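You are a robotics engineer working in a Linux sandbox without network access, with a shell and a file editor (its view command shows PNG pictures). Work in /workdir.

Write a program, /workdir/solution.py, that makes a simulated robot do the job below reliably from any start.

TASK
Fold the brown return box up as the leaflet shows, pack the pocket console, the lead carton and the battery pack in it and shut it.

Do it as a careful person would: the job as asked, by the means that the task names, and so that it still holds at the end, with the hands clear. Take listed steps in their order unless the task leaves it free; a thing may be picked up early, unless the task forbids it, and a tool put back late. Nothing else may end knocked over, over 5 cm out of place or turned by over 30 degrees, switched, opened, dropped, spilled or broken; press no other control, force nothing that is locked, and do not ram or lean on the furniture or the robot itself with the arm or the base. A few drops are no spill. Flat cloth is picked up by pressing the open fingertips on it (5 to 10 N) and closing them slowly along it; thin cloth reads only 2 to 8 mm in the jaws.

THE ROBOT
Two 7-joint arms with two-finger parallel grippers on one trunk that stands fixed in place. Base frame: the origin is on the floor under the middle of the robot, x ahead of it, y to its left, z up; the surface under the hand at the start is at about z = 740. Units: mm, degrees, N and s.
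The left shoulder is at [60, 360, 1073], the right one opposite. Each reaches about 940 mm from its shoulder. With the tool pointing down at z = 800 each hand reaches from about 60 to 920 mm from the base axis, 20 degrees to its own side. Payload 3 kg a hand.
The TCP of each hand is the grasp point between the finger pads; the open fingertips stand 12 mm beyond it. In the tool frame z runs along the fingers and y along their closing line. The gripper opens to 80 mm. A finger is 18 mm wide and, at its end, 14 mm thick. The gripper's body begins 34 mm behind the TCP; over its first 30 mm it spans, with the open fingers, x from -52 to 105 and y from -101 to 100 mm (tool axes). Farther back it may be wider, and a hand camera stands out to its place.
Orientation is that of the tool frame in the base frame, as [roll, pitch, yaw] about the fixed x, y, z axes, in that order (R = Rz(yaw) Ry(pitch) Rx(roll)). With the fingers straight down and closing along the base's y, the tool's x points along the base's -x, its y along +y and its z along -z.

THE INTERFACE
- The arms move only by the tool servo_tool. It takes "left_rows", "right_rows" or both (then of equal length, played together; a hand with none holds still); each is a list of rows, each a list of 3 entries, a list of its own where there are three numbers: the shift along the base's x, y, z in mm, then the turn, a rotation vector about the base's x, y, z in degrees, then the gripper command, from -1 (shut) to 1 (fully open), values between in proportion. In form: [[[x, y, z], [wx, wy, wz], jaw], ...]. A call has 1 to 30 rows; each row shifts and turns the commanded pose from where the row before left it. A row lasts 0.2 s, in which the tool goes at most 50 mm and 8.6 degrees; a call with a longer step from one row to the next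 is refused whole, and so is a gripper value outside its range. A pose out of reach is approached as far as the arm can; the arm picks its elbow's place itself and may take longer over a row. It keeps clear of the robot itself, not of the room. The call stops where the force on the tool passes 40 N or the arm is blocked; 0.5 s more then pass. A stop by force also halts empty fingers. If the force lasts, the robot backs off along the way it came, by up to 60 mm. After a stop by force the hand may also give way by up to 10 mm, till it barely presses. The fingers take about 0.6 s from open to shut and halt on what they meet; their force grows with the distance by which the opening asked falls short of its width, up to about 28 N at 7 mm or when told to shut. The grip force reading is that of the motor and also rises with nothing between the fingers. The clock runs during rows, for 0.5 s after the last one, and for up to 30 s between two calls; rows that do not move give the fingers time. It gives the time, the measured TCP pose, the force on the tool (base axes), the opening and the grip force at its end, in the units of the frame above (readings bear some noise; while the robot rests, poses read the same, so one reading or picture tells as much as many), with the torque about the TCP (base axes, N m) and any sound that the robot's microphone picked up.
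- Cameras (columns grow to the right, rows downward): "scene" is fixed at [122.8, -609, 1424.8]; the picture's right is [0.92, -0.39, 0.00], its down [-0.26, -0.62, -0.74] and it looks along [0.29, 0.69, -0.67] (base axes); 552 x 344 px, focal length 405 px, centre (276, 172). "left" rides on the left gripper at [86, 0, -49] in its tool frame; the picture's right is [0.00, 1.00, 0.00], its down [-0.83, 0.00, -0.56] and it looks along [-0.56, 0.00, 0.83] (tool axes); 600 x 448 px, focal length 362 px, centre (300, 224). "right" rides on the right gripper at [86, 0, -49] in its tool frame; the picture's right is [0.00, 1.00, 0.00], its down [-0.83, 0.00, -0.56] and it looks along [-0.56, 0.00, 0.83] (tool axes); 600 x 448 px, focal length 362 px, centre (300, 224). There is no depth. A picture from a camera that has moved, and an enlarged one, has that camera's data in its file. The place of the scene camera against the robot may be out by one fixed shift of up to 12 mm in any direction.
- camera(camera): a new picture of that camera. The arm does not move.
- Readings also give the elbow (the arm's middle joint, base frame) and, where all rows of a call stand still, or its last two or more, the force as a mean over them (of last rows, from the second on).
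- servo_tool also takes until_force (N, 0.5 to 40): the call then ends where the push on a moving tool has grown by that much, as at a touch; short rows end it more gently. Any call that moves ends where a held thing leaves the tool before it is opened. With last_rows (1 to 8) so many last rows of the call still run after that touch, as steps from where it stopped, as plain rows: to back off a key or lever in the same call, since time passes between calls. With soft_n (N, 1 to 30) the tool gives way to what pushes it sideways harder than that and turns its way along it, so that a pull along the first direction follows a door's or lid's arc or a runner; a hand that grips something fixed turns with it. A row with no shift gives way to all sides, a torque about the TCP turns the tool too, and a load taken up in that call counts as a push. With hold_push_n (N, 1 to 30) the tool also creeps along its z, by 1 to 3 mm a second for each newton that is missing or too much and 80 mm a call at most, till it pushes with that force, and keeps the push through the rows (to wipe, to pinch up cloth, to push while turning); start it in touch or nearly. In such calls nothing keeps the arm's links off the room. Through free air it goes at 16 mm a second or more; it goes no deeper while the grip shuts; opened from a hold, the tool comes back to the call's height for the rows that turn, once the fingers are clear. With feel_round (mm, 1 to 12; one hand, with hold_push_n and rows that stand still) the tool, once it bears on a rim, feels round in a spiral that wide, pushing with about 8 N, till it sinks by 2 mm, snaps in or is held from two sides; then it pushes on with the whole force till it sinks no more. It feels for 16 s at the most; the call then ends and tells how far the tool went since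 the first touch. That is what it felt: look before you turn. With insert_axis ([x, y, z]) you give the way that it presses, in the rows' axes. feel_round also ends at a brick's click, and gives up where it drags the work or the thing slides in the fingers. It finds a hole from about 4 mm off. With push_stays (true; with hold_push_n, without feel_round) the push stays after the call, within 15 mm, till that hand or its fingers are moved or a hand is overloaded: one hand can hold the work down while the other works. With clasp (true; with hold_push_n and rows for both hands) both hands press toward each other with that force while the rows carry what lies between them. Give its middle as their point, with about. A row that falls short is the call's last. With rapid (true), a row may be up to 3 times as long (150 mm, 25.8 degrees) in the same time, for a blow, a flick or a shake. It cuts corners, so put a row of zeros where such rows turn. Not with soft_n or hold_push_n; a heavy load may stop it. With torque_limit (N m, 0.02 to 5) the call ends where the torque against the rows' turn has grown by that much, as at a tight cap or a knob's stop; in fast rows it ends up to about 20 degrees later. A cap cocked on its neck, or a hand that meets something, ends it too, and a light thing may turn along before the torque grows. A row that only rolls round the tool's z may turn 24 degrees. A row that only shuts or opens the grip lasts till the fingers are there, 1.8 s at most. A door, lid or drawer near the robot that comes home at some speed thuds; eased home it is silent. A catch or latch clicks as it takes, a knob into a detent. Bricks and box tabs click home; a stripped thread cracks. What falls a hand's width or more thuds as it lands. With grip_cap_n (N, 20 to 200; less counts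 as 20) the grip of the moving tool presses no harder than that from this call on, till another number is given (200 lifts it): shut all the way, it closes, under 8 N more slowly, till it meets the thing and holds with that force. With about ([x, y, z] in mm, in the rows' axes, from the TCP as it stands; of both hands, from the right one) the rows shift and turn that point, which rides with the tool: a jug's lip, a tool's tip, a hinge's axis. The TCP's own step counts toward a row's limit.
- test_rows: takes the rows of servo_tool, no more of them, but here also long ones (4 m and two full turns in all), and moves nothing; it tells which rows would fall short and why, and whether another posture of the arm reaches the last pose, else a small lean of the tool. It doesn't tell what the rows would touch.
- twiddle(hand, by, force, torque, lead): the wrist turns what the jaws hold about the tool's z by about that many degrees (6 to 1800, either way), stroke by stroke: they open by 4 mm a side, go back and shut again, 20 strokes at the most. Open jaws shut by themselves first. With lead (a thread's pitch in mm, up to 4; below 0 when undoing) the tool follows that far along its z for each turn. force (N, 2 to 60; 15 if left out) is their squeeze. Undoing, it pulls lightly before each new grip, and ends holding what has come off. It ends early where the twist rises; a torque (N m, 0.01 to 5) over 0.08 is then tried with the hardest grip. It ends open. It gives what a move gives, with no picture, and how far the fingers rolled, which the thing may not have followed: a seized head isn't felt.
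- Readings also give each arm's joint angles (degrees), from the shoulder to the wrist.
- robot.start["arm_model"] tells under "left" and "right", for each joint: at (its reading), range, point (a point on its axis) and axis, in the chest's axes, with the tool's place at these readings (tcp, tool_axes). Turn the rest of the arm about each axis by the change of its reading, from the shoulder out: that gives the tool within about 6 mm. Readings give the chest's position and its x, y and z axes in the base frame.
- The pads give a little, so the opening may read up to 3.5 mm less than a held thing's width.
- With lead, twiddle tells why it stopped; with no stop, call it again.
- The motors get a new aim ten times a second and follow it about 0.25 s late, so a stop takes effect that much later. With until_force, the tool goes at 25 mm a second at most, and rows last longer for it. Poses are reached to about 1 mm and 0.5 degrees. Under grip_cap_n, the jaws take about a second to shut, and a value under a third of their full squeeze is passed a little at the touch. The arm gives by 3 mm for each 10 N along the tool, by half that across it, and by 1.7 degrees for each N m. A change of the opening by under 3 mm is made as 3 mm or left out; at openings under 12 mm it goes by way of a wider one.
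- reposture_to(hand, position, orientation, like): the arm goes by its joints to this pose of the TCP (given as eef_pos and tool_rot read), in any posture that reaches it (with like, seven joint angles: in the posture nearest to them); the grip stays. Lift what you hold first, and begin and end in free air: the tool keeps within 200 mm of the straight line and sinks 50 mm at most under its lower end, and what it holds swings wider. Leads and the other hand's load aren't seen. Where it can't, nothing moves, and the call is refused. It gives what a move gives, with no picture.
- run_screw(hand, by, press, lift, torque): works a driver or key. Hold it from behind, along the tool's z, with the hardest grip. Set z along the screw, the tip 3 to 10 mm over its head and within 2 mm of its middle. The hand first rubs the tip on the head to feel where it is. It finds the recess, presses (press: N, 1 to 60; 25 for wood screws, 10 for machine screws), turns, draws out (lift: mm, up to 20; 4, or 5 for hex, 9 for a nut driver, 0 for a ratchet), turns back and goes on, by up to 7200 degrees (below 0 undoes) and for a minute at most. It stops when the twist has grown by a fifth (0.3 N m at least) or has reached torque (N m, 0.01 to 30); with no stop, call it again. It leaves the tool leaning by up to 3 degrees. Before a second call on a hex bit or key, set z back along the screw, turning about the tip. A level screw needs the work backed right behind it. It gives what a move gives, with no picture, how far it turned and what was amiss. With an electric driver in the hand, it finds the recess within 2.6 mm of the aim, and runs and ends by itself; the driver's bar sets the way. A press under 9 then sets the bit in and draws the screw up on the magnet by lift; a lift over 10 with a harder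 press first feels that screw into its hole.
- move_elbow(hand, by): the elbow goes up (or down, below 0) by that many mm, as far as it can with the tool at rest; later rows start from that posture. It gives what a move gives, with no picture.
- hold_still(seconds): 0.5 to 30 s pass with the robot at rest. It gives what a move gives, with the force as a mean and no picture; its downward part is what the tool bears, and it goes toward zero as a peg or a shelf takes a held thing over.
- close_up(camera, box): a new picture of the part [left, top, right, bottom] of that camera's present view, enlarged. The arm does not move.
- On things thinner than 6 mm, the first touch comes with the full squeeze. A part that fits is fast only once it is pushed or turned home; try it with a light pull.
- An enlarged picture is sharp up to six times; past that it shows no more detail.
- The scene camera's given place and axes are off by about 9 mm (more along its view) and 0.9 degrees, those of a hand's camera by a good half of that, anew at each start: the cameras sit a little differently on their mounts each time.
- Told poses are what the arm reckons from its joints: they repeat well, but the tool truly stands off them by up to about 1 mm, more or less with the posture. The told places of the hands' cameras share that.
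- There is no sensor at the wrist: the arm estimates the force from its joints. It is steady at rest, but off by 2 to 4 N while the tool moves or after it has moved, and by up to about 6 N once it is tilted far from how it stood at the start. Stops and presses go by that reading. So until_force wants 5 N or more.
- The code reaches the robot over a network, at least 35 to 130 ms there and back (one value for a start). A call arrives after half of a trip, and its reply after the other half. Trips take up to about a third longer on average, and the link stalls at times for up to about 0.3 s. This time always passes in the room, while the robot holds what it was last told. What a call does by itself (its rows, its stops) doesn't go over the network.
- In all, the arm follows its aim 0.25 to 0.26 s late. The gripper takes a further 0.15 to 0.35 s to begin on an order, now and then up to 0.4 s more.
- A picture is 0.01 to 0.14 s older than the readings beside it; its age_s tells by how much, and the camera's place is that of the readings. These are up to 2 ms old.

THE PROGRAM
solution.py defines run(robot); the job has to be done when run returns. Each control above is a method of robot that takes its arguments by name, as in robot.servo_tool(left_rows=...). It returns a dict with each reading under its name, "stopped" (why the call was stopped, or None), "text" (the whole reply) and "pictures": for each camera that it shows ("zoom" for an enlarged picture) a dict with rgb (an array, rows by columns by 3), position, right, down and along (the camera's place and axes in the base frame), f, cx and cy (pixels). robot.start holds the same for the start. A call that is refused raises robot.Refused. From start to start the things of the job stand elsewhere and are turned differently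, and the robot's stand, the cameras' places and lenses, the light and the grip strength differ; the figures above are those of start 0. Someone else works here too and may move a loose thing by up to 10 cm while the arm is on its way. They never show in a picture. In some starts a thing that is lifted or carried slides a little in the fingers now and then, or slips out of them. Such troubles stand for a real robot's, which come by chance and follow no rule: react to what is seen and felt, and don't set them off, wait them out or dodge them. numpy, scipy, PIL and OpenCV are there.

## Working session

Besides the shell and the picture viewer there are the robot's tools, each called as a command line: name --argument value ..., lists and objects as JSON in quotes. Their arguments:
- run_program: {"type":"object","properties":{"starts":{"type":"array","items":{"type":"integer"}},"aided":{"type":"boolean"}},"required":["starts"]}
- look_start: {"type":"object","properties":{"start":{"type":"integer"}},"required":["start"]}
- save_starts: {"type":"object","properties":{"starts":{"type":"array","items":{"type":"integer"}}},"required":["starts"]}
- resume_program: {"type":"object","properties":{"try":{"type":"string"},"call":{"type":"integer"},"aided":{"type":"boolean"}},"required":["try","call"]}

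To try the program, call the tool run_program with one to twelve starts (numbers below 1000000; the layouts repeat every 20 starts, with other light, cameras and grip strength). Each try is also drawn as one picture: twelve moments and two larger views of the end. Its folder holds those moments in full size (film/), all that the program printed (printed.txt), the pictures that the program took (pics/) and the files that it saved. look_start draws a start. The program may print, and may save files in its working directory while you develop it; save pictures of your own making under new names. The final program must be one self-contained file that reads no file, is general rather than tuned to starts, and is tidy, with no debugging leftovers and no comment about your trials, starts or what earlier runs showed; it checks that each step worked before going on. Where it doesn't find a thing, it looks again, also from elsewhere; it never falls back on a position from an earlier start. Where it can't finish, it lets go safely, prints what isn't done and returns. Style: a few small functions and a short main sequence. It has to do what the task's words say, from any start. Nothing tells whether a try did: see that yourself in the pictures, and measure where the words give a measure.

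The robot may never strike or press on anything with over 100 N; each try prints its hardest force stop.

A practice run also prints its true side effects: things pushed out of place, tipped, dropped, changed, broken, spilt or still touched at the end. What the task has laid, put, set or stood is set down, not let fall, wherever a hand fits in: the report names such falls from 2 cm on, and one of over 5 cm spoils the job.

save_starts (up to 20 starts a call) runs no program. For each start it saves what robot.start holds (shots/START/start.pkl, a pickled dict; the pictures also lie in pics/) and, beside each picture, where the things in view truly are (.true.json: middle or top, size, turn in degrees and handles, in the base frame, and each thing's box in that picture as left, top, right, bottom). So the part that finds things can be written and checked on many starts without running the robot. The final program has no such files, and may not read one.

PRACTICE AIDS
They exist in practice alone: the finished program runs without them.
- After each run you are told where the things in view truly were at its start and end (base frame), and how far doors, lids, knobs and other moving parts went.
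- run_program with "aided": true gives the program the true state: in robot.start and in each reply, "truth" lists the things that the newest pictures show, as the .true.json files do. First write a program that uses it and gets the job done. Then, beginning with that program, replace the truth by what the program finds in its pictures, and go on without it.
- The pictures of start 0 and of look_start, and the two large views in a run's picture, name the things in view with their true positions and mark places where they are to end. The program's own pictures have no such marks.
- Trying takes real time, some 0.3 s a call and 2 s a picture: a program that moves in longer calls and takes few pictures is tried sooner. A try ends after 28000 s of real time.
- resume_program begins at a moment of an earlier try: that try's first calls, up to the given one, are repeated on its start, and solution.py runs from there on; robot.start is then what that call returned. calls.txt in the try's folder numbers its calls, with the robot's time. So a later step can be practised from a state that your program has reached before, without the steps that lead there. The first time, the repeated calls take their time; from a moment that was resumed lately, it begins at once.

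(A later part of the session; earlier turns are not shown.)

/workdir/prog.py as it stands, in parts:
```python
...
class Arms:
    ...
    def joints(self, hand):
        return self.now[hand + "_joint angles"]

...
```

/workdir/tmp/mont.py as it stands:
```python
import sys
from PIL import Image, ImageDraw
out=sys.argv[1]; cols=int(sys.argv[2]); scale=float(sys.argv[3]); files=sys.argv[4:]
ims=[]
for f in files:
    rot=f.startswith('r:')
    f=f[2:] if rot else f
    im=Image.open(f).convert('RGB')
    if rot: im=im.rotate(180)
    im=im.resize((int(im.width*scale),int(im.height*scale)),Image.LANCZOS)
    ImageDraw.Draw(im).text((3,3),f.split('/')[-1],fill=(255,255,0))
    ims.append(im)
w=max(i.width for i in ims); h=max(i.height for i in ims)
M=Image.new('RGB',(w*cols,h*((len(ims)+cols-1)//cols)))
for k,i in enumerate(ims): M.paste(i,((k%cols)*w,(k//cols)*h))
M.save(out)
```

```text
truly, parts that move: brown return box front wall turns from 90 (shut) to 0 (open) degrees: -0 at the start, -0.5 to 90.5 on the way, 89.5 at the end; brown return box right side turns from 90 (shut) to 0 (open) degrees: 0 at the start, 0 to 154.1 on the way, 89.8 at the end; brown return box wall top turns from 90 (shut) to 0 (open) degrees: -0 at the start, -0.2 to 95.3 on the way, 94.1 at the end; brown return box back wall turns from 90 (shut) to 0 (open) degrees: -0 at the start, -1.6 to 62.8 on the way, 28.4 at the end; brown return box right front ear turns from 90 (shut) to 0 (open) degrees: -0 at the start, -56.6 to 144.8 on the way, 89.6 at the end; brown return box inner wall turns from 90 (shut) to 0 (open) degrees: -0 at the start, -0 to 106 on the way, 85.1 at the end; brown return box right back ear turns from 90 (shut) to 0 (open) degrees: 0 at the start, -54.4 to 144.9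 on the way, 84.4 at the end; brown return box left side turns from 90 (shut) to 0 (open) degrees: 0 at the start, 0 to 148.3 on the way, 89.8 at the end
Looking again: a move was stopped: stopped in row 14 (left hand): the force on the tool passed its limit at 43 N (the readings are from after the stop); the commanded pose is now the measured one
Looking again: a move was stopped: stopped in row 2 (right hand): the force on the tool passed its limit at 87 N (the readings are from after the stop); the commanded pose is now the measured one
Looking again: a move was stopped: stopped in row 2 (right hand): the force on the tool passed its limit at 73 N (the readings are from after the stop); the commanded pose is now the measured one
Looking again: a move was stopped: stopped in row 30 (right hand): the force on the tool passed its limit at 66 N (the readings are from after the stop); the commanded pose is now the measured one
Stopped: the lid does not stay shut. Not done: shut the lid

start 77: the program ran to its end; ended at 1004 s after 482 calls; force stops 2, the hardest at 40 N; side effects: none; picture: runs/115_start77/film.png
truly, at the start (base frame, mm): brown return box middle [473.0, 99.0, 741.0], turned 9.0 degrees; pocket console middle [501.0, -320.0, 757.0], turned 56.0 degrees; brown return box inside top [473.0, 100.0, 743.0], turned 9.0 degrees; lead carton middle [430.0, -266.0, 758.0], turned 49.0 degrees; battery pack middle [362.0, -215.0, 756.0], turned 59.0 degrees; order board middle [438.0, -272.0, 744.0], turned 53.0 degrees; red power lead middle [577.0, -574.0, 743.0]; brown return box left side middle [352.0, 80.0, 741.0], turned to 0.0 degrees (shut 90.0, open 0.0); yellow cloth middle [749.0, -363.0, 766.0], its own corners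 [[750.0, -381.0, 741.0], [741.0, -258.0, 741.0], [727.0, -443.0, 755.0], [770.0, -477.0, 741.0]], 20% lying open; red power plug middle [690.0, -550.0, 746.0], turned -90.0 degrees; brown return box left front ear middle [368.0, -21.0, 741.0], turned to -0.0 degrees (shut 90.0, open 0.0); brown return box front wall middle [488.0, -2.0, 741.0], turned to -0.0 degrees (shut 90.0, open 0.0); brown return box wall top middle [492.0, -31.0, 741.0], turned to -0.0 degrees (shut 90.0, open 0.0); brown return box left back ear middle [337.0, 181.0, 741.0], turned to 0.0 degrees (shut 90.0, open 0.0); brown return box back wall middle [457.0, 200.0, 741.0], turned to -0.0 degrees (shut 90.0, open 0.0); red power plug middle [690.0, -598.0, 746.0], turned -90.0 degrees
truly, at the end (base frame, mm): brown return box middle [433.0, 40.0, 741.0], turned 6.0 degrees; brown return box inside top [433.0, 42.0, 743.0], turned 6.0 degrees; brown return box wall top middle [440.0, -33.0, 792.0], turned to 91.9 degrees (shut 90.0, open 0.0); brown return box lid middle [433.0, 47.0, 791.0], turned to 93.6 degrees (shut 90.0, open 0.0); brown return box front wall middle [441.0, -36.0, 767.0], turned to 89.4 degrees (shut 90.0, open 0.0); order board middle [438.0, -272.0, 744.0], turned 53.0 degrees; brown return box inner wall middle [440.0, -29.0, 767.0], turned to 87.3 degrees (shut 90.0, open 0.0); brown return box lid flap middle [440.0, -25.0, 768.0], turned to 86.1 degrees (shut 90.0, open 0.0); brown return box back wall middle [426.0, 117.0, 767.0], turned to 87.6 degrees (shut 90.0, open 0.0); brown return box left lid wing middle [342.0, 35.0, 771.0], turned to 90.7 degrees (shut 90.0, open 0.0); brown return box right lid wing middle [524.0, 53.0, 771.0], turned to 89.9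 degrees (shut 90.0, open 0.0); brown return box left side middle [337.0, 31.0, 767.0], turned to 89.5 degrees (shut 90.0, open 0.0); brown return box right side middle [530.0, 50.0, 767.0], turned to 89.5 degrees (shut 90.0, open 0.0); box leaflet middle [750.0, 180.0, 873.0], turned -73.0 degrees; yellow cloth middle [749.0, -363.0, 766.0], its own corners [[750.0, -381.0, 741.0], [741.0, -258.0, 741.0], [727.0, -443.0, 755.0], [770.0, -477.0, 741.0]], 20% lying open
truly, parts that move: brown return box left side turns from 90 (shut) to 0 (open) degrees: 0 at the start, 0 to 148.1 on the way, 89.5 at the end; brown return box left front ear turns from 90 (shut) to 0 (open) degrees: -0 at the start, -27.8 to 145.5 on the way, 89.6 at the end; brown return box front wall turns from 90 (shut) to 0 (open) degrees: -0 at the start, -0.7 to 90.5 on the way, 89.4 at the end; brown return box wall top turns from 90 (shut) to 0 (open) degrees: -0 at the start, -0.1 to 97 on the way, 91.9 at the end; brown return box left back ear turns from 90 (shut) to 0 (open) degrees: 0 at the start, -27.8 to 145.7 on the way, 89.4 at the end; brown return box back wall turns from 90 (shut) to 0 (open) degrees: -0 at the start, -1.2 to 90.5 on the way, 87.6 at the end; brown return box lid turns from 90 (shut) to 0 (open) degrees: 0 at the start, -0.2 to 93.6 on the way, 93.6 at the end; brown return box right back ear turns from 90 (shut) to 0 (open) degrees: 0 at the start, -55.3 to 145 on the way, 89.4 at the end
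Looking again: a move was stopped: stopped in row 7 (right hand): the held thing left the tool; the commanded pose is now the measured one
The box is folded, packed and shut.

start 61: the program ran to its end; ended at 939 s after 473 calls; force stops 0; side effects: none; picture: runs/115_start61/film.png
truly, at the start (base frame, mm): brown return box middle [436.0, 37.0, 741.0], turned 3.0 degrees; pocket console middle [572.0, -422.0, 757.0], turned -9.0 degrees; brown return box inside top [436.0, 38.0, 743.0], turned 3.0 degrees; lead carton middle [591.0, -334.0, 758.0], turned -16.0 degrees; battery pack middle [608.0, -250.0, 756.0], turned -6.0 degrees; brown return box right side middle [558.0, 43.0, 741.0], turned to 0.0 degrees (shut 90.0, open 0.0); brown return box back wall middle [431.0, 139.0, 741.0], turned to -0.0 degrees (shut 90.0, open 0.0); brown return box right back ear middle [553.0, 145.0, 741.0], turned to 0.0 degrees (shut 90.0, open 0.0); brown return box front wall middle [441.0, -66.0, 741.0], turned to -0.0 degrees (shut 90.0, open 0.0); brown return box right front ear middle [563.0, -59.0, 741.0], turned to -0.0 degrees (shut 90.0, open 0.0); order board middle [588.0, -343.0, 744.0], turned -12.0 degrees; brown return box wall top middle [443.0, -94.0, 741.0], turned to -0.0 degrees (shut 90.0, open 0.0); brown return box left side middle [314.0, 30.0, 741.0], turned to -0.0 degrees (shut 90.0, open 0.0); brown return box inner wall middle [444.0, -123.0, 741.0], turned to -0.0 degrees (shut 90.0, open 0.0); brown return box lid middle [426.0, 236.0, 741.0], turned to 0.0 degrees (shut 90.0, open 0.0); brown return box left back ear middle [309.0, 132.0, 741.0], turned to 0.0 degrees (shut 90.0, open 0.0)
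truly, at the end (base frame, mm): brown return box middle [440.0, 35.0, 741.0], turned 5.0 degrees; brown return box wall top middle [446.0, -38.0, 793.0], turned to 89.6 degrees (shut 90.0, open 0.0); brown return box lid middle [439.0, 43.0, 792.0], turned to 93.0 degrees (shut 90.0, open 0.0); brown return box front wall middle [446.0, -41.0, 767.0], turned to 89.4 degrees (shut 90.0, open 0.0); brown return box inner wall middle [446.0, -34.0, 767.0], turned to 89.6 degrees (shut 90.0, open 0.0); brown return box lid flap middle [445.0, -29.0, 770.0], turned to 86.7 degrees (shut 90.0, open 0.0); brown return box back wall middle [433.0, 113.0, 767.0], turned to 87.6 degrees (shut 90.0, open 0.0); brown return box left lid wing middle [348.0, 31.0, 772.0], turned to 91.8 degrees (shut 90.0, open 0.0); brown return box right lid wing middle [531.0, 48.0, 772.0], turned to 89.9 degrees (shut 90.0, open 0.0); brown return box left side middle [343.0, 27.0, 767.0], turned to 89.3 degrees (shut 90.0, open 0.0); brown return box right side middle [536.0, 44.0, 767.0], turned to 89.3 degrees (shut 90.0, open 0.0); order board middle [588.0, -343.0, 744.0], turned -12.0 degrees
truly, parts that move: brown return box right side turns from 90 (shut) to 0 (open) degrees: 0 at the start, 0 to 153.9 on the way, 89.3 at the end; brown return box back wall turns from 90 (shut) to 0 (open) degrees: -0 at the start, -1.1 to 90.5 on the way, 87.6 at the end; brown return box right back ear turns from 90 (shut) to 0 (open) degrees: 0 at the start, -55.6 to 145.4 on the way, 89.5 at the end; brown return box front wall turns from 90 (shut) to 0 (open) degrees: -0 at the start, -0.5 to 90.5 on the way, 89.4 at the end; brown return box right front ear turns from 90 (shut) to 0 (open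) degrees: -0 at the start, -56 to 144.9 on the way, 89.6 at the end; brown return box wall top turns from 90 (shut) to 0 (open) degrees: -0 at the start, -0.2 to 92.4 on the way, 89.6 at the end; brown return box left side turns from 90 (shut) to 0 (open) degrees: -0 at the start, -0 to 148.1 on the way, 89.3 at the end; brown return box inner wall turns from 90 (shut) to 0 (open) degrees: -0 at the start, -0 to 117.7 on the way, 89.6 at the end
The box is folded, packed and shut.

start 70: the program ran to its end; ended at 922 s after 455 calls; force stops 1, the hardest at 40 N; side effects: none; picture: runs/115_start70/film.png
truly, at the start (base frame, mm): brown return box middle [516.0, 75.0, 741.0], turned -23.0 degrees; pocket console middle [592.0, -257.0, 757.0], turned 128.0 degrees; brown return box inside top [517.0, 77.0, 743.0], turned -23.0 degrees; lead carton middle [518.0, -309.0, 758.0], turned 121.0 degrees; battery pack middle [448.0, -357.0, 756.0], turned 131.0 degrees; order board middle [526.0, -303.0, 744.0], turned 125.0 degrees; brown return box left side middle [404.0, 123.0, 741.0], turned to 0.0 degrees (shut 90.0, open 0.0); brown return box front wall middle [476.0, -19.0, 741.0], turned to -0.0 degrees (shut 90.0, open 0.0); brown return box wall top middle [465.0, -46.0, 741.0], turned to -0.0 degrees (shut 90.0, open 0.0); brown return box back wall middle [556.0, 169.0, 741.0], turned to -0.0 degrees (shut 90.0, open 0.0); brown return box left front ear middle [364.0, 28.0, 741.0], turned to -0.0 degrees (shut 90.0, open 0.0); brown return box left back ear middle [443.0, 216.0, 741.0], turned to 0.0 degrees (shut 90.0, open 0.0); brown return box inner wall middle [454.0, -72.0, 741.0], turned to -0.0 degrees (shut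 90.0, open 0.0); brown return box right side middle [629.0, 27.0, 741.0], turned to 0.0 degrees (shut 90.0, open 0.0); brown return box right front ear middle [589.0, -67.0, 741.0], turned to -0.0 degrees (shut 90.0, open 0.0); brown return box right back ear middle [668.0, 121.0, 741.0], turned to 0.0 degrees (shut 90.0, open 0.0)
truly, at the end (base frame, mm): brown return box middle [520.0, 66.0, 741.0], turned 5.0 degrees; brown return box wall top middle [527.0, -7.0, 792.0], turned to 94.8 degrees (shut 90.0, open 0.0); brown return box lid middle [520.0, 73.0, 791.0], turned to 93.3 degrees (shut 90.0, open 0.0); brown return box front wall middle [528.0, -11.0, 767.0], turned to 89.5 degrees (shut 90.0, open 0.0); brown return box inner wall middle [527.0, -4.0, 767.0], turned to 84.4 degrees (shut 90.0, open 0.0); brown return box lid flap middle [526.0, 1.0, 769.0], turned to 86.4 degrees (shut 90.0, open 0.0); brown return box back wall middle [513.0, 143.0, 767.0], turned to 87.6 degrees (shut 90.0, open 0.0); brown return box left lid wing middle [429.0, 62.0, 772.0], turned to 91.3 degrees (shut 90.0, open 0.0); brown return box right lid wing middle [612.0, 79.0, 772.0], turned to 90.1 degrees (shut 90.0, open 0.0); order board middle [526.0, -303.0, 744.0], turned 125.0 degrees; brown return box left side middle [424.0, 57.0, 767.0], turned to 89.8 degrees (shut 90.0, open 0.0); brown return box right side middle [617.0, 75.0, 767.0], turned to 89.8 degrees (shut 90.0, open 0.0); box leaflet middle [887.0, 43.0, 873.0], turned -91.0 degrees; yellow cloth middle [799.0, -413.0, 766.0], its own corners [[800.0, -431.0, 741.0], [791.0, -308.0, 741.0], [777.0, -493.0, 755.0], [820.0, -527.0, 741.0]], 20% lying open
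truly, parts that move: brown return box left side turns from 90 (shut) to 0 (open) degrees: 0 at the start, 0 to 147.8 on the way, 89.8 at the end; brown return box front wall turns from 90 (shut) to 0 (open) degrees: -0 at the start, -0.7 to 90.5 on the way, 89.5 at the end; brown return box wall top turns from 90 (shut) to 0 (open) degrees: -0 at the start, -0.1 to 94.8 on the way, 94.8 at the end; brown return box back wall turns from 90 (shut) to 0 (open) degrees: -0 at the start, -0.9 to 90.5 on the way, 87.6 at the end; brown return box left front ear turns from 90 (shut) to 0 (open) degrees: -0 at the start, -27.6 to 145.5 on the way, 89.6 at the end; brown return box left back ear turns from 90 (shut) to 0 (open) degrees: 0 at the start, -27.8 to 144.9 on the way, 89.5 at the end; brown return box inner wall turns from 90 (shut) to 0 (open) degrees: -0 at the start, -0 to 109.1 on the way, 84.4 at the end; brown return box right side turns from 90 (shut) to 0 (open) degrees: 0 at the start, 0 to 152.6 on the way, 89.8 at the end
The box is folded, packed and shut.

start 76: the program ran to its end; ended at 1003 s after 507 calls; force stops 1, the hardest at 40 N; side effects: none; picture: runs/115_start76/film.png
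truly, at the start (base frame, mm): brown return box middle [474.0, 181.0, 741.0], turned 24.0 degrees; pocket console middle [527.0, -151.0, 757.0], turned -179.0 degrees; brown return box inside top [474.0, 182.0, 743.0], turned 24.0 degrees; lead carton middle [525.0, -241.0, 758.0], turned 174.0 degrees; battery pack middle [522.0, -326.0, 756.0], turned -176.0 degrees; brown return box front wall middle [515.0, 87.0, 741.0], turned to -0.0 degrees (shut 90.0, open 0.0); brown return box wall top middle [527.0, 60.0, 741.0], turned to -0.0 degrees (shut 90.0, open 0.0); order board middle [525.0, -231.0, 744.0], turned 178.0 degrees; brown return box inner wall middle [538.0, 34.0, 741.0], turned to -0.0 degrees (shut 90.0, open 0.0); brown return box right side middle [586.0, 229.0, 741.0], turned to 0.0 degrees (shut 90.0, open 0.0); brown return box right front ear middle [627.0, 135.0, 741.0], turned to -0.0 degrees (shut 90.0, open 0.0); brown return box left side middle [362.0, 132.0, 741.0], turned to 0.0 degrees (shut 90.0, open 0.0); brown return box back wall middle [434.0, 275.0, 741.0], turned to -0.0 degrees (shut 90.0, open 0.0); brown return box left front ear middle [403.0, 38.0, 741.0], turned to -0.0 degrees (shut 90.0, open 0.0); yellow cloth middle [749.0, -313.0, 766.0], its own corners [[750.0, -331.0, 741.0], [741.0, -208.0, 741.0], [727.0, -393.0, 755.0], [770.0, -427.0, 741.0]], 20% lying open; brown return box right back ear middle [546.0, 323.0, 741.0], turned to 0.0 degrees (shut 90.0, open 0.0)
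truly, at the end (base frame, mm): brown return box inside top [466.0, 115.0, 743.0], turned 6.0 degrees; brown return box wall top middle [474.0, 40.0, 792.0], turned to 93.2 degrees (shut 90.0, open 0.0); brown return box lid middle [465.0, 120.0, 790.0], turned to 94.4 degrees (shut 90.0, open 0.0); brown return box front wall middle [474.0, 37.0, 767.0], turned to 89.5 degrees (shut 90.0, open 0.0); brown return box inner wall middle [474.0, 44.0, 767.0], turned to 86.0 degrees (shut 90.0, open 0.0); brown return box lid flap middle [473.0, 49.0, 766.0], turned to 85.3 degrees (shut 90.0, open 0.0); brown return box back wall middle [457.0, 191.0, 767.0], turned to 87.7 degrees (shut 90.0, open 0.0); order board middle [525.0, -231.0, 744.0], turned 178.0 degrees; brown return box left lid wing middle [374.0, 108.0, 770.0], turned to 90.7 degrees (shut 90.0, open 0.0); brown return box right lid wing middle [557.0, 128.0, 770.0], turned to 90.3 degrees (shut 90.0, open 0.0); brown return box left side middle [370.0, 103.0, 767.0], turned to 89.6 degrees (shut 90.0, open 0.0); brown return box right side middle [562.0, 124.0, 767.0], turned to 89.6 degrees (shut 90.0, open 0.0); box leaflet middle [805.0, 169.0, 873.0], turned -75.0 degrees; yellow cloth middle [749.0, -313.0, 766.0], its own corners [[750.0, -331.0, 741.0], [741.0, -208.0, 741.0], [727.0, -393.0, 755.0], [770.0, -427.0, 741.0]], 20% lying open
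truly, parts that move: brown return box front wall turns from 90 (shut) to 0 (open) degrees: -0 at the start, -0.4 to 90.6 on the way, 89.5 at the end; brown return box wall top turns from 90 (shut) to 0 (open) degrees: -0 at the start, -0.1 to 93.2 on the way, 93.2 at the end; brown return box inner wall turns from 90 (shut) to 0 (open) degrees: -0 at the start, -0 to 109.6 on the way, 86 at the end; brown return box right side turns from 90 (shut) to 0 (open) degrees: 0 at the start, 0 to 153.9 on the way, 89.6 at the end; brown return box right front ear turns from 90 (shut) to 0 (open) degrees: -0 at the start, -56.2 to 144.7 on the way, 89.6 at the end; brown return box left side turns from 90 (shut) to 0 (open) degrees: 0 at the start, 0 to 147 on the way, 89.6 at the end; brown return box back wall turns from 90 (shut) to 0 (open) degrees: -0 at the start, -2.2 to 90.5 on the way, 87.7 at the end; brown return box left front ear turns from 90 (shut) to 0 (open) degrees: -0 at the start, -25.4 to 145.4 on the way, 89.6 at the end
The box is folded, packed and shut.

start 60: the program ran to its end; ended at 965 s after 457 calls; force stops 0; side effects: none; picture: runs/115_start60/film.png
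truly, at the start (base frame, mm): brown return box middle [416.0, 124.0, 741.0], turned -13.0 degrees; pocket console middle [365.0, -288.0, 757.0], turned -9.0 degrees; brown return box inside top [417.0, 126.0, 743.0], turned -13.0 degrees; lead carton middle [384.0, -200.0, 758.0], turned -16.0 degrees; battery pack middle [403.0, -117.0, 756.0], turned -6.0 degrees; brown return box right back ear middle [558.0, 196.0, 741.0], turned to 0.0 degrees (shut 90.0, open 0.0); brown return box right side middle [536.0, 97.0, 741.0], turned to 0.0 degrees (shut 90.0, open 0.0); brown return box right lid wing middle [570.0, 297.0, 741.0], turned to 0.0 degrees (shut 90.0, open 0.0); order board middle [382.0, -209.0, 744.0], turned -12.0 degrees; brown return box back wall middle [439.0, 224.0, 741.0], turned to -0.0 degrees (shut 90.0, open 0.0); box leaflet middle [769.0, 80.0, 873.0], turned -90.0 degrees; brown return box lid middle [460.0, 318.0, 741.0], turned to 0.0 degrees (shut 90.0, open 0.0); yellow cloth middle [749.0, -363.0, 766.0], its own corners [[750.0, -381.0, 741.0], [741.0, -258.0, 741.0], [727.0, -443.0, 755.0], [770.0, -477.0, 741.0]], 20% lying open; brown return box right front ear middle [513.0, -3.0, 741.0], turned to -0.0 degrees (shut 90.0, open 0.0); brown return box lid flap middle [481.0, 409.0, 741.0], turned to 0.0 degrees (shut 90.0, open 0.0); brown return box front wall middle [394.0, 24.0, 741.0], turned to -0.0 degrees (shut 90.0, open 0.0)
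truly, at the end (base frame, mm): brown return box middle [440.0, 167.0, 741.0], turned 5.0 degrees; brown return box inside top [440.0, 168.0, 743.0], turned 5.0 degrees; brown return box wall top middle [447.0, 94.0, 792.0], turned to 92.9 degrees (shut 90.0, open 0.0); brown return box lid middle [440.0, 174.0, 790.0], turned to 94.2 degrees (shut 90.0, open 0.0); brown return box front wall middle [447.0, 90.0, 767.0], turned to 89.4 degrees (shut 90.0, open 0.0); brown return box inner wall middle [447.0, 97.0, 767.0], turned to 86.3 degrees (shut 90.0, open 0.0); brown return box lid flap middle [446.0, 102.0, 767.0], turned to 85.5 degrees (shut 90.0, open 0.0); brown return box back wall middle [434.0, 244.0, 767.0], turned to 87.6 degrees (shut 90.0, open 0.0); brown return box left lid wing middle [349.0, 163.0, 771.0], turned to 91.4 degrees (shut 90.0, open 0.0); brown return box right lid wing middle [532.0, 179.0, 771.0], turned to 89.9 degrees (shut 90.0, open 0.0); brown return box left side middle [344.0, 158.0, 767.0], turned to 89.6 degrees (shut 90.0, open 0.0); brown return box right side middle [537.0, 175.0, 767.0], turned to 89.6 degrees (shut 90.0, open 0.0); order board middle [382.0, -209.0, 744.0], turned -12.0 degrees; box leaflet middle [773.0, 79.0, 873.0], turned -90.0 degrees
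truly, parts that move: brown return box right back ear turns from 90 (shut) to 0 (open) degrees: 0 at the start, -54.8 to 145.4 on the way, 89.4 at the end; brown return box right side turns from 90 (shut) to 0 (open) degrees: 0 at the start, 0 to 154.1 on the way, 89.6 at the end; brown return box right lid wing turns from 90 (shut) to 0 (open) degrees: 0 at the start, 0 to 158.2 on the way, 89.9 at the end; brown return box back wall turns from 90 (shut) to 0 (open) degrees: -0 at the start, -2.4 to 90.5 on the way, 87.6 at the end; brown return box lid turns from 90 (shut) to 0 (open) degrees: 0 at the start, -0.2 to 94.2 on the way, 94.2 at the end; brown return box right front ear turns from 90 (shut) to 0 (open) degrees: -0 at the start, -56.8 to 144.9 on the way, 89.6 at the end; brown return box lid flap turns from 90 (shut) to 0 (open) degrees: 0 at the start, 0 to 112.1 on the way, 85.5 at the end; brown return box front wall turns from 90 (shut) to 0 (open) degrees: -0 at the start, -0.2 to 90.6 on the way, 89.4 at the end
The box is folded, packed and shut.

start 62: the program ran to its end; ended at 932 s after 463 calls; force stops 1, the hardest at 40 N; side effects: none; picture: runs/115_start62/film.png
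truly, at the start (base frame, mm): brown return box middle [587.0, 222.0, 741.0], turned 57.0 degrees; pocket console middle [600.0, -65.0, 757.0], turned 177.0 degrees; brown return box inside top [586.0, 223.0, 743.0], turned 57.0 degrees; lead carton middle [591.0, -155.0, 758.0], turned 170.0 degrees; battery pack middle [581.0, -239.0, 756.0], turned 180.0 degrees; brown return box right back ear middle [569.0, 380.0, 741.0], turned to 0.0 degrees (shut 90.0, open 0.0); brown return box right side middle [654.0, 324.0, 741.0], turned to -0.0 degrees (shut 90.0, open 0.0); order board middle [592.0, -145.0, 744.0], turned 174.0 degrees; brown return box back wall middle [502.0, 278.0, 741.0], turned to -0.0 degrees (shut 90.0, open 0.0); brown return box right lid wing middle [479.0, 426.0, 741.0], turned to 0.0 degrees (shut 90.0, open 0.0); brown return box lid middle [421.0, 331.0, 741.0], turned to -0.0 degrees (shut 90.0, open 0.0); brown return box right front ear middle [740.0, 268.0, 741.0], turned to -0.0 degrees (shut 90.0, open 0.0); brown return box front wall middle [673.0, 166.0, 741.0], turned to -0.0 degrees (shut 90.0, open 0.0); box leaflet middle [903.0, 303.0, 873.0], turned -88.0 degrees; brown return box wall top middle [697.0, 150.0, 741.0], turned to -0.0 degrees (shut 90.0, open 0.0); brown return box left back ear middle [435.0, 176.0, 741.0], turned to 0.0 degrees (shut 90.0, open 0.0)
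truly, at the end (base frame, mm): brown return box middle [475.0, 144.0, 741.0], turned 5.0 degrees; brown return box inside top [475.0, 145.0, 743.0], turned 5.0 degrees; brown return box wall top middle [481.0, 70.0, 793.0], turned to 90.2 degrees (shut 90.0, open 0.0); brown return box lid middle [474.0, 151.0, 790.0], turned to 94.0 degrees (shut 90.0, open 0.0); brown return box front wall middle [482.0, 67.0, 767.0], turned to 89.4 degrees (shut 90.0, open 0.0); brown return box inner wall middle [481.0, 74.0, 767.0], turned to 89.0 degrees (shut 90.0, open 0.0); brown return box lid flap middle [481.0, 79.0, 767.0], turned to 85.8 degrees (shut 90.0, open 0.0); brown return box back wall middle [468.0, 221.0, 767.0], turned to 87.6 degrees (shut 90.0, open 0.0); order board middle [592.0, -145.0, 744.0], turned 174.0 degrees; brown return box left lid wing middle [383.0, 140.0, 771.0], turned to 91.4 degrees (shut 90.0, open 0.0); brown return box right lid wing middle [566.0, 156.0, 771.0], turned to 89.9 degrees (shut 90.0, open 0.0); brown return box left side middle [379.0, 135.0, 767.0], turned to 90.4 degrees (shut 90.0, open 0.0); brown return box right side middle [571.0, 152.0, 767.0], turned to 89.5 degrees (shut 90.0, open 0.0); yellow cloth middle [849.0, -214.0, 766.0], its own corners [[850.0, -232.0, 741.0], [841.0, -108.0, 741.0], [827.0, -293.0, 755.0], [870.0, -327.0, 741.0]], 20% lying open
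truly, parts that move: brown return box right back ear turns from 90 (shut) to 0 (open) degrees: 0 at the start, -55 to 145.1 on the way, 89.5 at the end; brown return box right side turns from 90 (shut) to 0 (open) degrees: -0 at the start, -0 to 153.9 on the way, 89.5 at the end; brown return box back wall turns from 90 (shut) to 0 (open) degrees: -0 at the start, -1.6 to 90.5 on the way, 87.6 at the end; brown return box right lid wing turns from 90 (shut) to 0 (open) degrees: 0 at the start, 0 to 159.2 on the way, 89.9 at the end; brown return box lid turns from 90 (shut) to 0 (open) degrees: -0 at the start, -0.1 to 94 on the way, 94 at the end; brown return box right front ear turns from 90 (shut) to 0 (open) degrees: -0 at the start, -56 to 144.5 on the way, 89.6 at the end; brown return box front wall turns from 90 (shut) to 0 (open) degrees: -0 at the start, -0.1 to 90.6 on the way, 89.4 at the end; brown return box wall top turns from 90 (shut) to 0 (open) degrees: -0 at the start, -0.1 to 92.2 on the way, 90.2 at the end
The box is folded, packed and shut.

start 63: the program ran to its end; ended at 959 s after 474 calls; force stops 1, the hardest at 44 N; side effects: none; picture: runs/115_start63/film.png
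truly, at the start (base frame, mm): brown return box middle [619.0, 244.0, 741.0], turned 4.0 degrees; pocket console middle [619.0, -87.0, 757.0], turned -141.0 degrees; brown return box inside top [619.0, 246.0, 743.0], turned 4.0 degrees; lead carton middle [671.0, -160.0, 758.0], turned -148.0 degrees; battery pack middle [721.0, -229.0, 756.0], turned -138.0 degrees; brown return box left side middle [497.0, 236.0, 741.0], turned to 0.0 degrees (shut 90.0, open 0.0); brown return box left back ear middle [491.0, 338.0, 741.0], turned to 0.0 degrees (shut 90.0, open 0.0); brown return box left front ear middle [504.0, 134.0, 741.0], turned to -0.0 degrees (shut 90.0, open 0.0); brown return box back wall middle [613.0, 346.0, 741.0], turned to -0.0 degrees (shut 90.0, open 0.0); brown return box front wall middle [626.0, 142.0, 741.0], turned to -0.0 degrees (shut 90.0, open 0.0); order board middle [665.0, -152.0, 744.0], turned -144.0 degrees; brown return box wall top middle [628.0, 113.0, 741.0], turned to -0.0 degrees (shut 90.0, open 0.0); brown return box left lid wing middle [495.0, 439.0, 741.0], turned to 0.0 degrees (shut 90.0, open 0.0); brown return box inner wall middle [630.0, 85.0, 741.0], turned to -0.0 degrees (shut 90.0, open 0.0); brown return box lid middle [607.0, 443.0, 741.0], turned to 0.0 degrees (shut 90.0, open 0.0); brown return box right side middle [741.0, 252.0, 741.0], turned to 0.0 degrees (shut 90.0, open 0.0)
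truly, at the end (base frame, mm): brown return box inside top [563.0, 77.0, 743.0], turned 6.0 degrees; brown return box wall top middle [571.0, 2.0, 793.0], turned to 90.4 degrees (shut 90.0, open 0.0); brown return box lid middle [563.0, 82.0, 791.0], turned to 93.3 degrees (shut 90.0, open 0.0); brown return box front wall middle [571.0, -1.0, 767.0], turned to 89.4 degrees (shut 90.0, open 0.0); order board middle [665.0, -152.0, 744.0], turned -144.0 degrees; brown return box inner wall middle [571.0, 6.0, 767.0], turned to 88.8 degrees (shut 90.0, open 0.0); brown return box lid flap middle [570.0, 10.0, 767.0], turned to 86.6 degrees (shut 90.0, open 0.0); brown return box back wall middle [555.0, 152.0, 767.0], turned to 88.3 degrees (shut 90.0, open 0.0); brown return box left lid wing middle [472.0, 70.0, 771.0], turned to 91.7 degrees (shut 90.0, open 0.0); brown return box right lid wing middle [654.0, 89.0, 771.0], turned to 90.2 degrees (shut 90.0, open 0.0); brown return box left side middle [468.0, 65.0, 767.0], turned to 90.5 degrees (shut 90.0, open 0.0); brown return box right side middle [659.0, 86.0, 767.0], turned to 89.5 degrees (shut 90.0, open 0.0); red power lead middle [776.0, -424.0, 743.0]; yellow cloth middle [949.0, -214.0, 766.0], its own corners [[950.0, -232.0, 741.0], [941.0, -108.0, 741.0], [927.0, -293.0, 755.0], [970.0, -327.0, 741.0]], 20% lying open
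truly, parts that move: brown return box left side turns from 90 (shut) to 0 (open) degrees: 0 at the start, 0 to 145.9 on the way, 90.5 at the end; brown return box left back ear turns from 90 (shut) to 0 (open) degrees: 0 at the start, -22.7 to 145.4 on the way, 89.5 at the end; brown return box left front ear turns from 90 (shut) to 0 (open) degrees: -0 at the start, -22.4 to 145 on the way, 89.6 at the end; brown return box back wall turns from 90 (shut) to 0 (open) degrees: -0 at the start, -1.4 to 90.5 on the way, 88.3 at the end; brown return box front wall turns from 90 (shut) to 0 (open) degrees: -0 at the start, -1.4 to 90.6 on the way, 89.4 at the end; brown return box wall top turns from 90 (shut) to 0 (open) degrees: -0 at the start, -0.1 to 91.8 on the way, 90.4 at the end; brown return box left lid wing turns from 90 (shut) to 0 (open) degrees: 0 at the start, -1.1 to 155.9 on the way, 91.7 at the end; brown return box inner wall turns from 90 (shut) to 0 (open) degrees: -0 at the start, -0 to 109.1 on the way, 88.8 at the end
The box is folded, packed and shut.
```

```bash
cd /workdir && tail -95 runs/115_start74/calls.txt | awk '{printf "%s:%s:%s ",$1,$2,substr($4,1,4)}'; echo; ls runs/115_start74/pics | grep png | tail -24 | tr '\n' ' '; ls runs/115_start74/film
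```

```text
447:932.6:serv 448:935.3:serv 449:935.4:came 450:935.5:came 451:941.2:serv 452:941.3:came 453:944.1:serv 454:944.2:came 455:945.7:serv 456:947.3:serv 457:949.0:serv 458:950.9:serv 459:955.7:serv 460:959.9:serv 461:961.5:serv 462:963.3:serv 463:965.8:serv 464:968.0:serv 465:968.8:serv 466:968.9:came 467:969.1:came 468:971.8:serv 469:978.4:serv 470:979.2:serv 471:980.6:move 472:982.0:serv 473:982.8:serv 474:985.0:serv 475:986.1:move 476:988.1:serv 477:989.5:move 478:991.3:serv 479:992.5:serv 480:997.1:serv 481:1001.9:serv 482:1006.7:serv 483:1008.1:serv 484:1010.7:serv 485:1015.1:serv 486:1016.7:serv 487:1018.0:serv 488:1020.8:serv 489:1024.2:serv 490:1025.0:serv 491:1026.6:serv 492:1027.8:serv 493:1028.8:serv 494:1030.6:serv 495:1031.8:serv 496:1038.0:serv 497:1040.0:serv 498:1040.8:serv 499:1041.0:came 500:1041.1:came 501:1043.2:serv 502:1050.0:serv 503:1051.0:serv 504:1051.9:serv 505:1053.1:serv 506:1054.1:serv 507:1056.1:serv 508:1058.0:serv 509:1064.4:serv 510:1067.0:serv 511:1067.2:came 512:1067.3:came 513:1069.4:serv 514:1076.7:serv 515:1077.8:serv 516:1078.6:serv 517:1079.8:serv 518:1081.0:serv 519:1082.9:serv 520:1084.9:serv 521:1091.2:serv 522:1093.8:serv 523:1095.4:serv 524:1095.5:came 525:1095.7:came 526:1097.7:serv 527:1104.5:serv 528:1105.4:serv 529:1107.3:serv 530:1108.4:serv 531:1110.2:serv 532:1111.4:serv 533:1117.6:serv 534:1121.0:serv 535:1122.1:serv 536:1122.2:came 537:1122.3:came 538:1123.6:serv 539:1124.8:serv 540:1125.8:serv 541:1127.2:serv 
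462_left.png 463_right.png 466_left.png 467_right.png 469_right.png 473_right.png 485_left.png 486_right.png 488_right.png 491_right.png 504_left.png 505_right.png 507_right.png 509_right.png 522_left.png 523_right.png 556_left.png 557_right.png 568_left.png 569_right.png 582_left.png 583_right.png 594_left.png 595_right.png 00_0s.png
01_41s.png
02_80s.png
03_129s.png
04_186s.png
05_266s.png
06_370s.png
07_513s.png
08_665s.png
09_827s.png
10_969s.png
11_1127s.png
```

View /workdir/runs/115_start74/film.png

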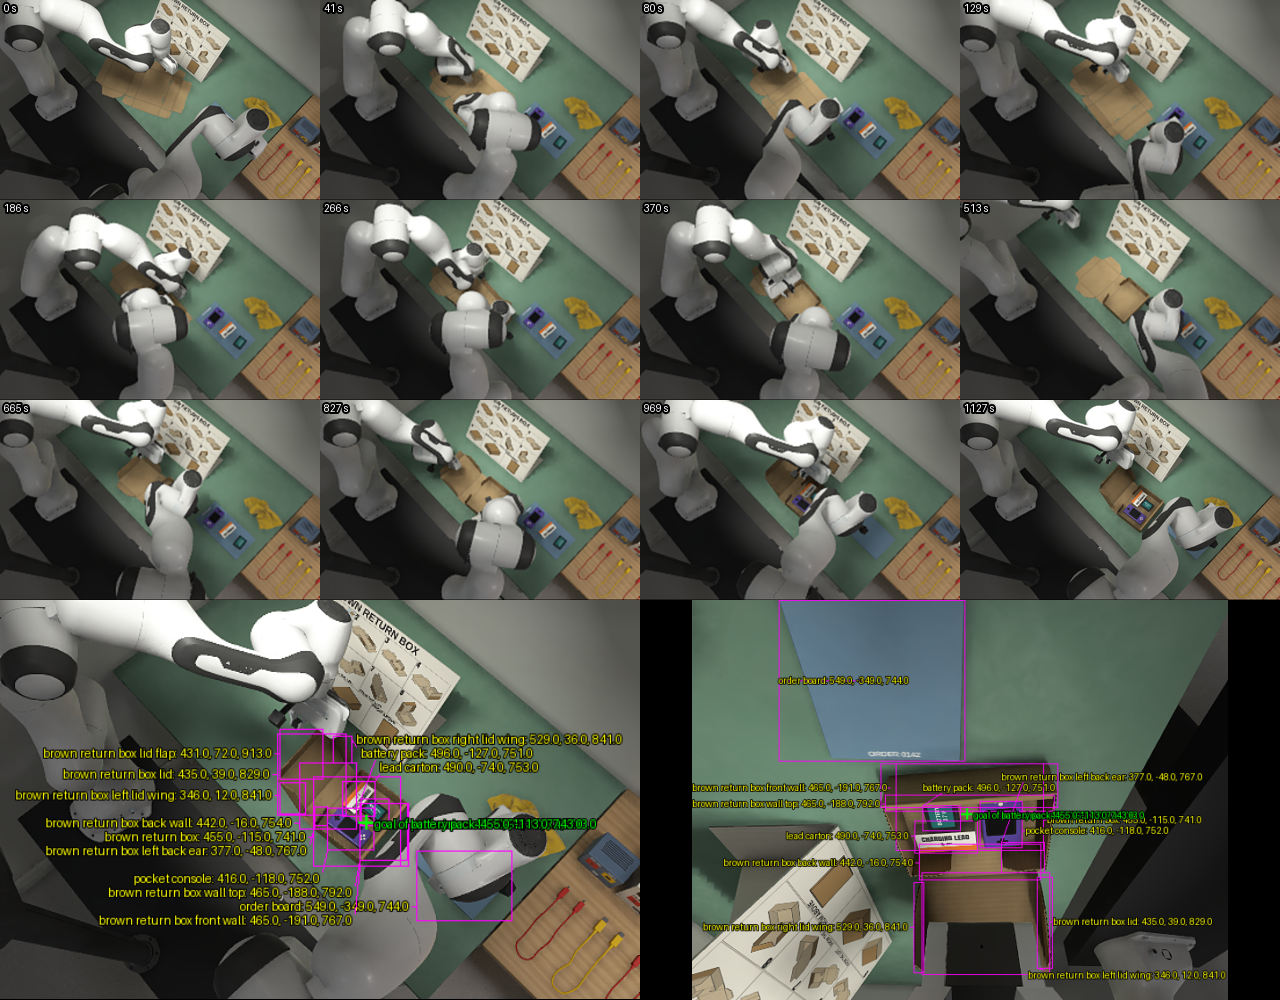

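```bash
cd /workdir && P=runs/115_start74/pics; python3 tmp/mont.py tmp/m.png 3 0.8 $P/522_left.png $P/556_left.png $P/568_left.png $P/523_right.png $P/557_right.png $P/569_right.png; cat runs/113_start34/log.txt | tail -22; python3 - <<'E'
import json
for l in open('/workdir/runs/113_start34/joints.txt'):
    r=json.loads(l)
    if 'shut' in r[2]: print(r[0],r[1][:4],r[2],[round(x) for x in r[3]],[round(x) for x in r[4]],[round(x) for x in r[6]])
E
```

```text
== 6 crease the flap from call 271
#303 flap=54
== 7 crease the wings from call 303
#323 
#348 
#374 fw=35
#394 fw=93
#414 nw=91 fw=90
== 8 fold the back wall from call 414
#438 back=36 lid=5 flap=38
== 9 pack the console, the carton and the battery from call 438
#444 
 #453 r:left-tool <pack:1074/<genexpr>:1074/set_down:1044>
PRINT Looking again: a move was stopped: stopped in row 4 (right hand): the held thing left the 
#462 
#480 
 #483 MOVED d carton (23,49,0)
#499 
#516 
== 10 shut the lid from call 516
#547 back=88 lid=94(121) flap=86
== 11 end at call 547
517 serv <shut:1159/swing_lid_over:1111/pin:651/give_way:260> [30, -11, -9, 136, 9, 77, 23] [-4, -19, 22, 154, 26, 43, -92] [33, -326, 1397]
518 serv <shut:1159/swing_lid_over:1111/pin:651> [30, -11, -9, 136, 9, 77, 23] [-24, 35, 38, 138, 82, 50, 16] [295, -410, 1294]
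519 serv <shut:1159/swing_lid_over:1111/pin:651> [30, -11, -9, 136, 9, 77, 23] [-24, 35, 38, 138, 82, 50, 16] [294, -410, 1295]
520 move <shut:1159/swing_lid_over:1111/pin:651/lift_elbow:268> [30, -11, -9, 136, 9, 77, 23] [-5, 29, 19, 138, 88, 60, 16] [285, -353, 1310]
521 serv <shut:1159/swing_lid_over:1111/pin:652> [30, -11, -9, 136, 9, 77, 23] [-6, 31, 19, 137, 88, 60, 14] [292, -355, 1303]
522 serv <shut:1159/swing_lid_over:1116> [30, -32, -28, 166, 25, 39, -8] [-6, 31, 19, 137, 88, 60, 14] [292, -355, 1303]
523 move <shut:1159/swing_lid_over:1116/lift_elbow:268> [22, -30, -19, 165, 32, 42, -13] [-5, 31, 19, 136, 89, 60, 14] [292, -355, 1302]
524 serv <shut:1159/swing_lid_over:1116> [34, -24, -45, 163, 58, 57, -46] [-5, 31, 19, 136, 89, 60, 14] [292, -355, 1302]
525 move <shut:1159/swing_lid_over:1116/lift_elbow:268> [29, -22, -40, 162, 60, 59, -47] [-5, 31, 19, 136, 89, 60, 14] [292, -355, 1302]
526 serv <shut:1159/swing_lid_over:1117> [34, 6, -44, 158, 79, 69, -71] [-5, 31, 19, 137, 89, 60, 14] [292, -355, 1303]
527 serv <shut:1159/swing_lid_over:1118> [37, 15, -37, 156, 92, 70, -76] [-5, 31, 19, 137, 89, 60, 14] [292, -355, 1303]
528 serv <shut:1159/swing_lid_over:1119> [53, -2, -20, 151, 92, 33, -45] [-5, 31, 19, 137, 89, 60, 14] [292, -355, 1303]
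529 serv <shut:1159/swing_lid_over:1120> [49, 12, -22, 150, 104, 42, -63] [-5, 31, 19, 137, 89, 60, 14] [292, -355, 1303]
530 serv <shut:1159/swing_lid_over:1121> [59, 19, -17, 140, 101, 28, -46] [-5, 31, 19, 137, 89, 60, 14] [292, -355, 1303]
531 serv <shut:1160/tuck_flap:1127> [59, 19, -17, 140, 102, 28, -47] [-6, 29, 19, 138, 88, 60, 15] [285, -354, 1310]
532 serv <shut:1160/tuck_flap:1128> [59, 19, -17, 140, 102, 28, -47] [-3, 13, 19, 144, 81, 51, 30] [206, -341, 1364]
533 serv <shut:1160/tuck_flap:1129> [59, 19, -17, 140, 101, 28, -46] [1, 21, 21, 140, 88, 46, 25] [245, -328, 1340]
534 serv <shut:1160/tuck_flap:1131> [61, 20, -17, 139, 96, 24, -39] [0, 22, 21, 140, 88, 45, 24] [251, -329, 1336]
535 serv <shut:1160/tuck_flap:1131> [62, 21, -17, 138, 88, 21, -30] [0, 24, 20, 139, 88, 45, 23] [258, -330, 1331]
536 serv <shut:1160/tuck_flap:1131> [64, 21, -18, 138, 80, 19, -22] [0, 24, 20, 139, 88, 45, 22] [259, -331, 1330]
537 serv <shut:1160/tuck_flap:1132> [64, 21, -17, 138, 80, 19, -22] [-3, 19, 18, 142, 82, 50, 25] [238, -345, 1346]
538 serv <shut:1163/press_lid:1136> [78, 26, -29, 137, 48, 21, 11] [-3, 19, 18, 142, 82, 50, 25] [238, -345, 1346]
539 serv <shut:1163/press_lid:1137> [65, 22, -17, 138, 73, 18, -15] [-3, 19, 18, 142, 82, 50, 25] [238, -345, 1346]
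540 serv <shut:1163/press_lid:1138> [69, 1, -27, 148, 36, 22, 15] [-3, 19, 18, 142, 82, 50, 25] [238, -345, 1346]
541 serv <shut:1164/look:502> [69, -10, -30, 147, 17, 29, 30] [14, -15, 7, 151, 18, 41, -81] [56, -350, 1399]
542 serv <shut:1164/look:502> [69, -10, -30, 147, 17, 29, 30] [12, -20, 4, 155, 17, 42, -86] [32, -361, 1398]
543 serv <shut:1164/look:502> [67, 8, -30, 115, 20, 77, 34] [12, -18, 4, 156, 18, 41, -86] [39, -360, 1399]
544 serv <shut:1164/look:502> [67, 8, -30, 115, 20, 77, 34] [12, -18, 4, 156, 18, 41, -86] [39, -359, 1399]
545 repo <shut:1164/look:502/untwist:276> [15, 7, 24, 116, 14, 76, 39] [12, -18, 4, 156, 18, 41, -86] [39, -359, 1399]
```

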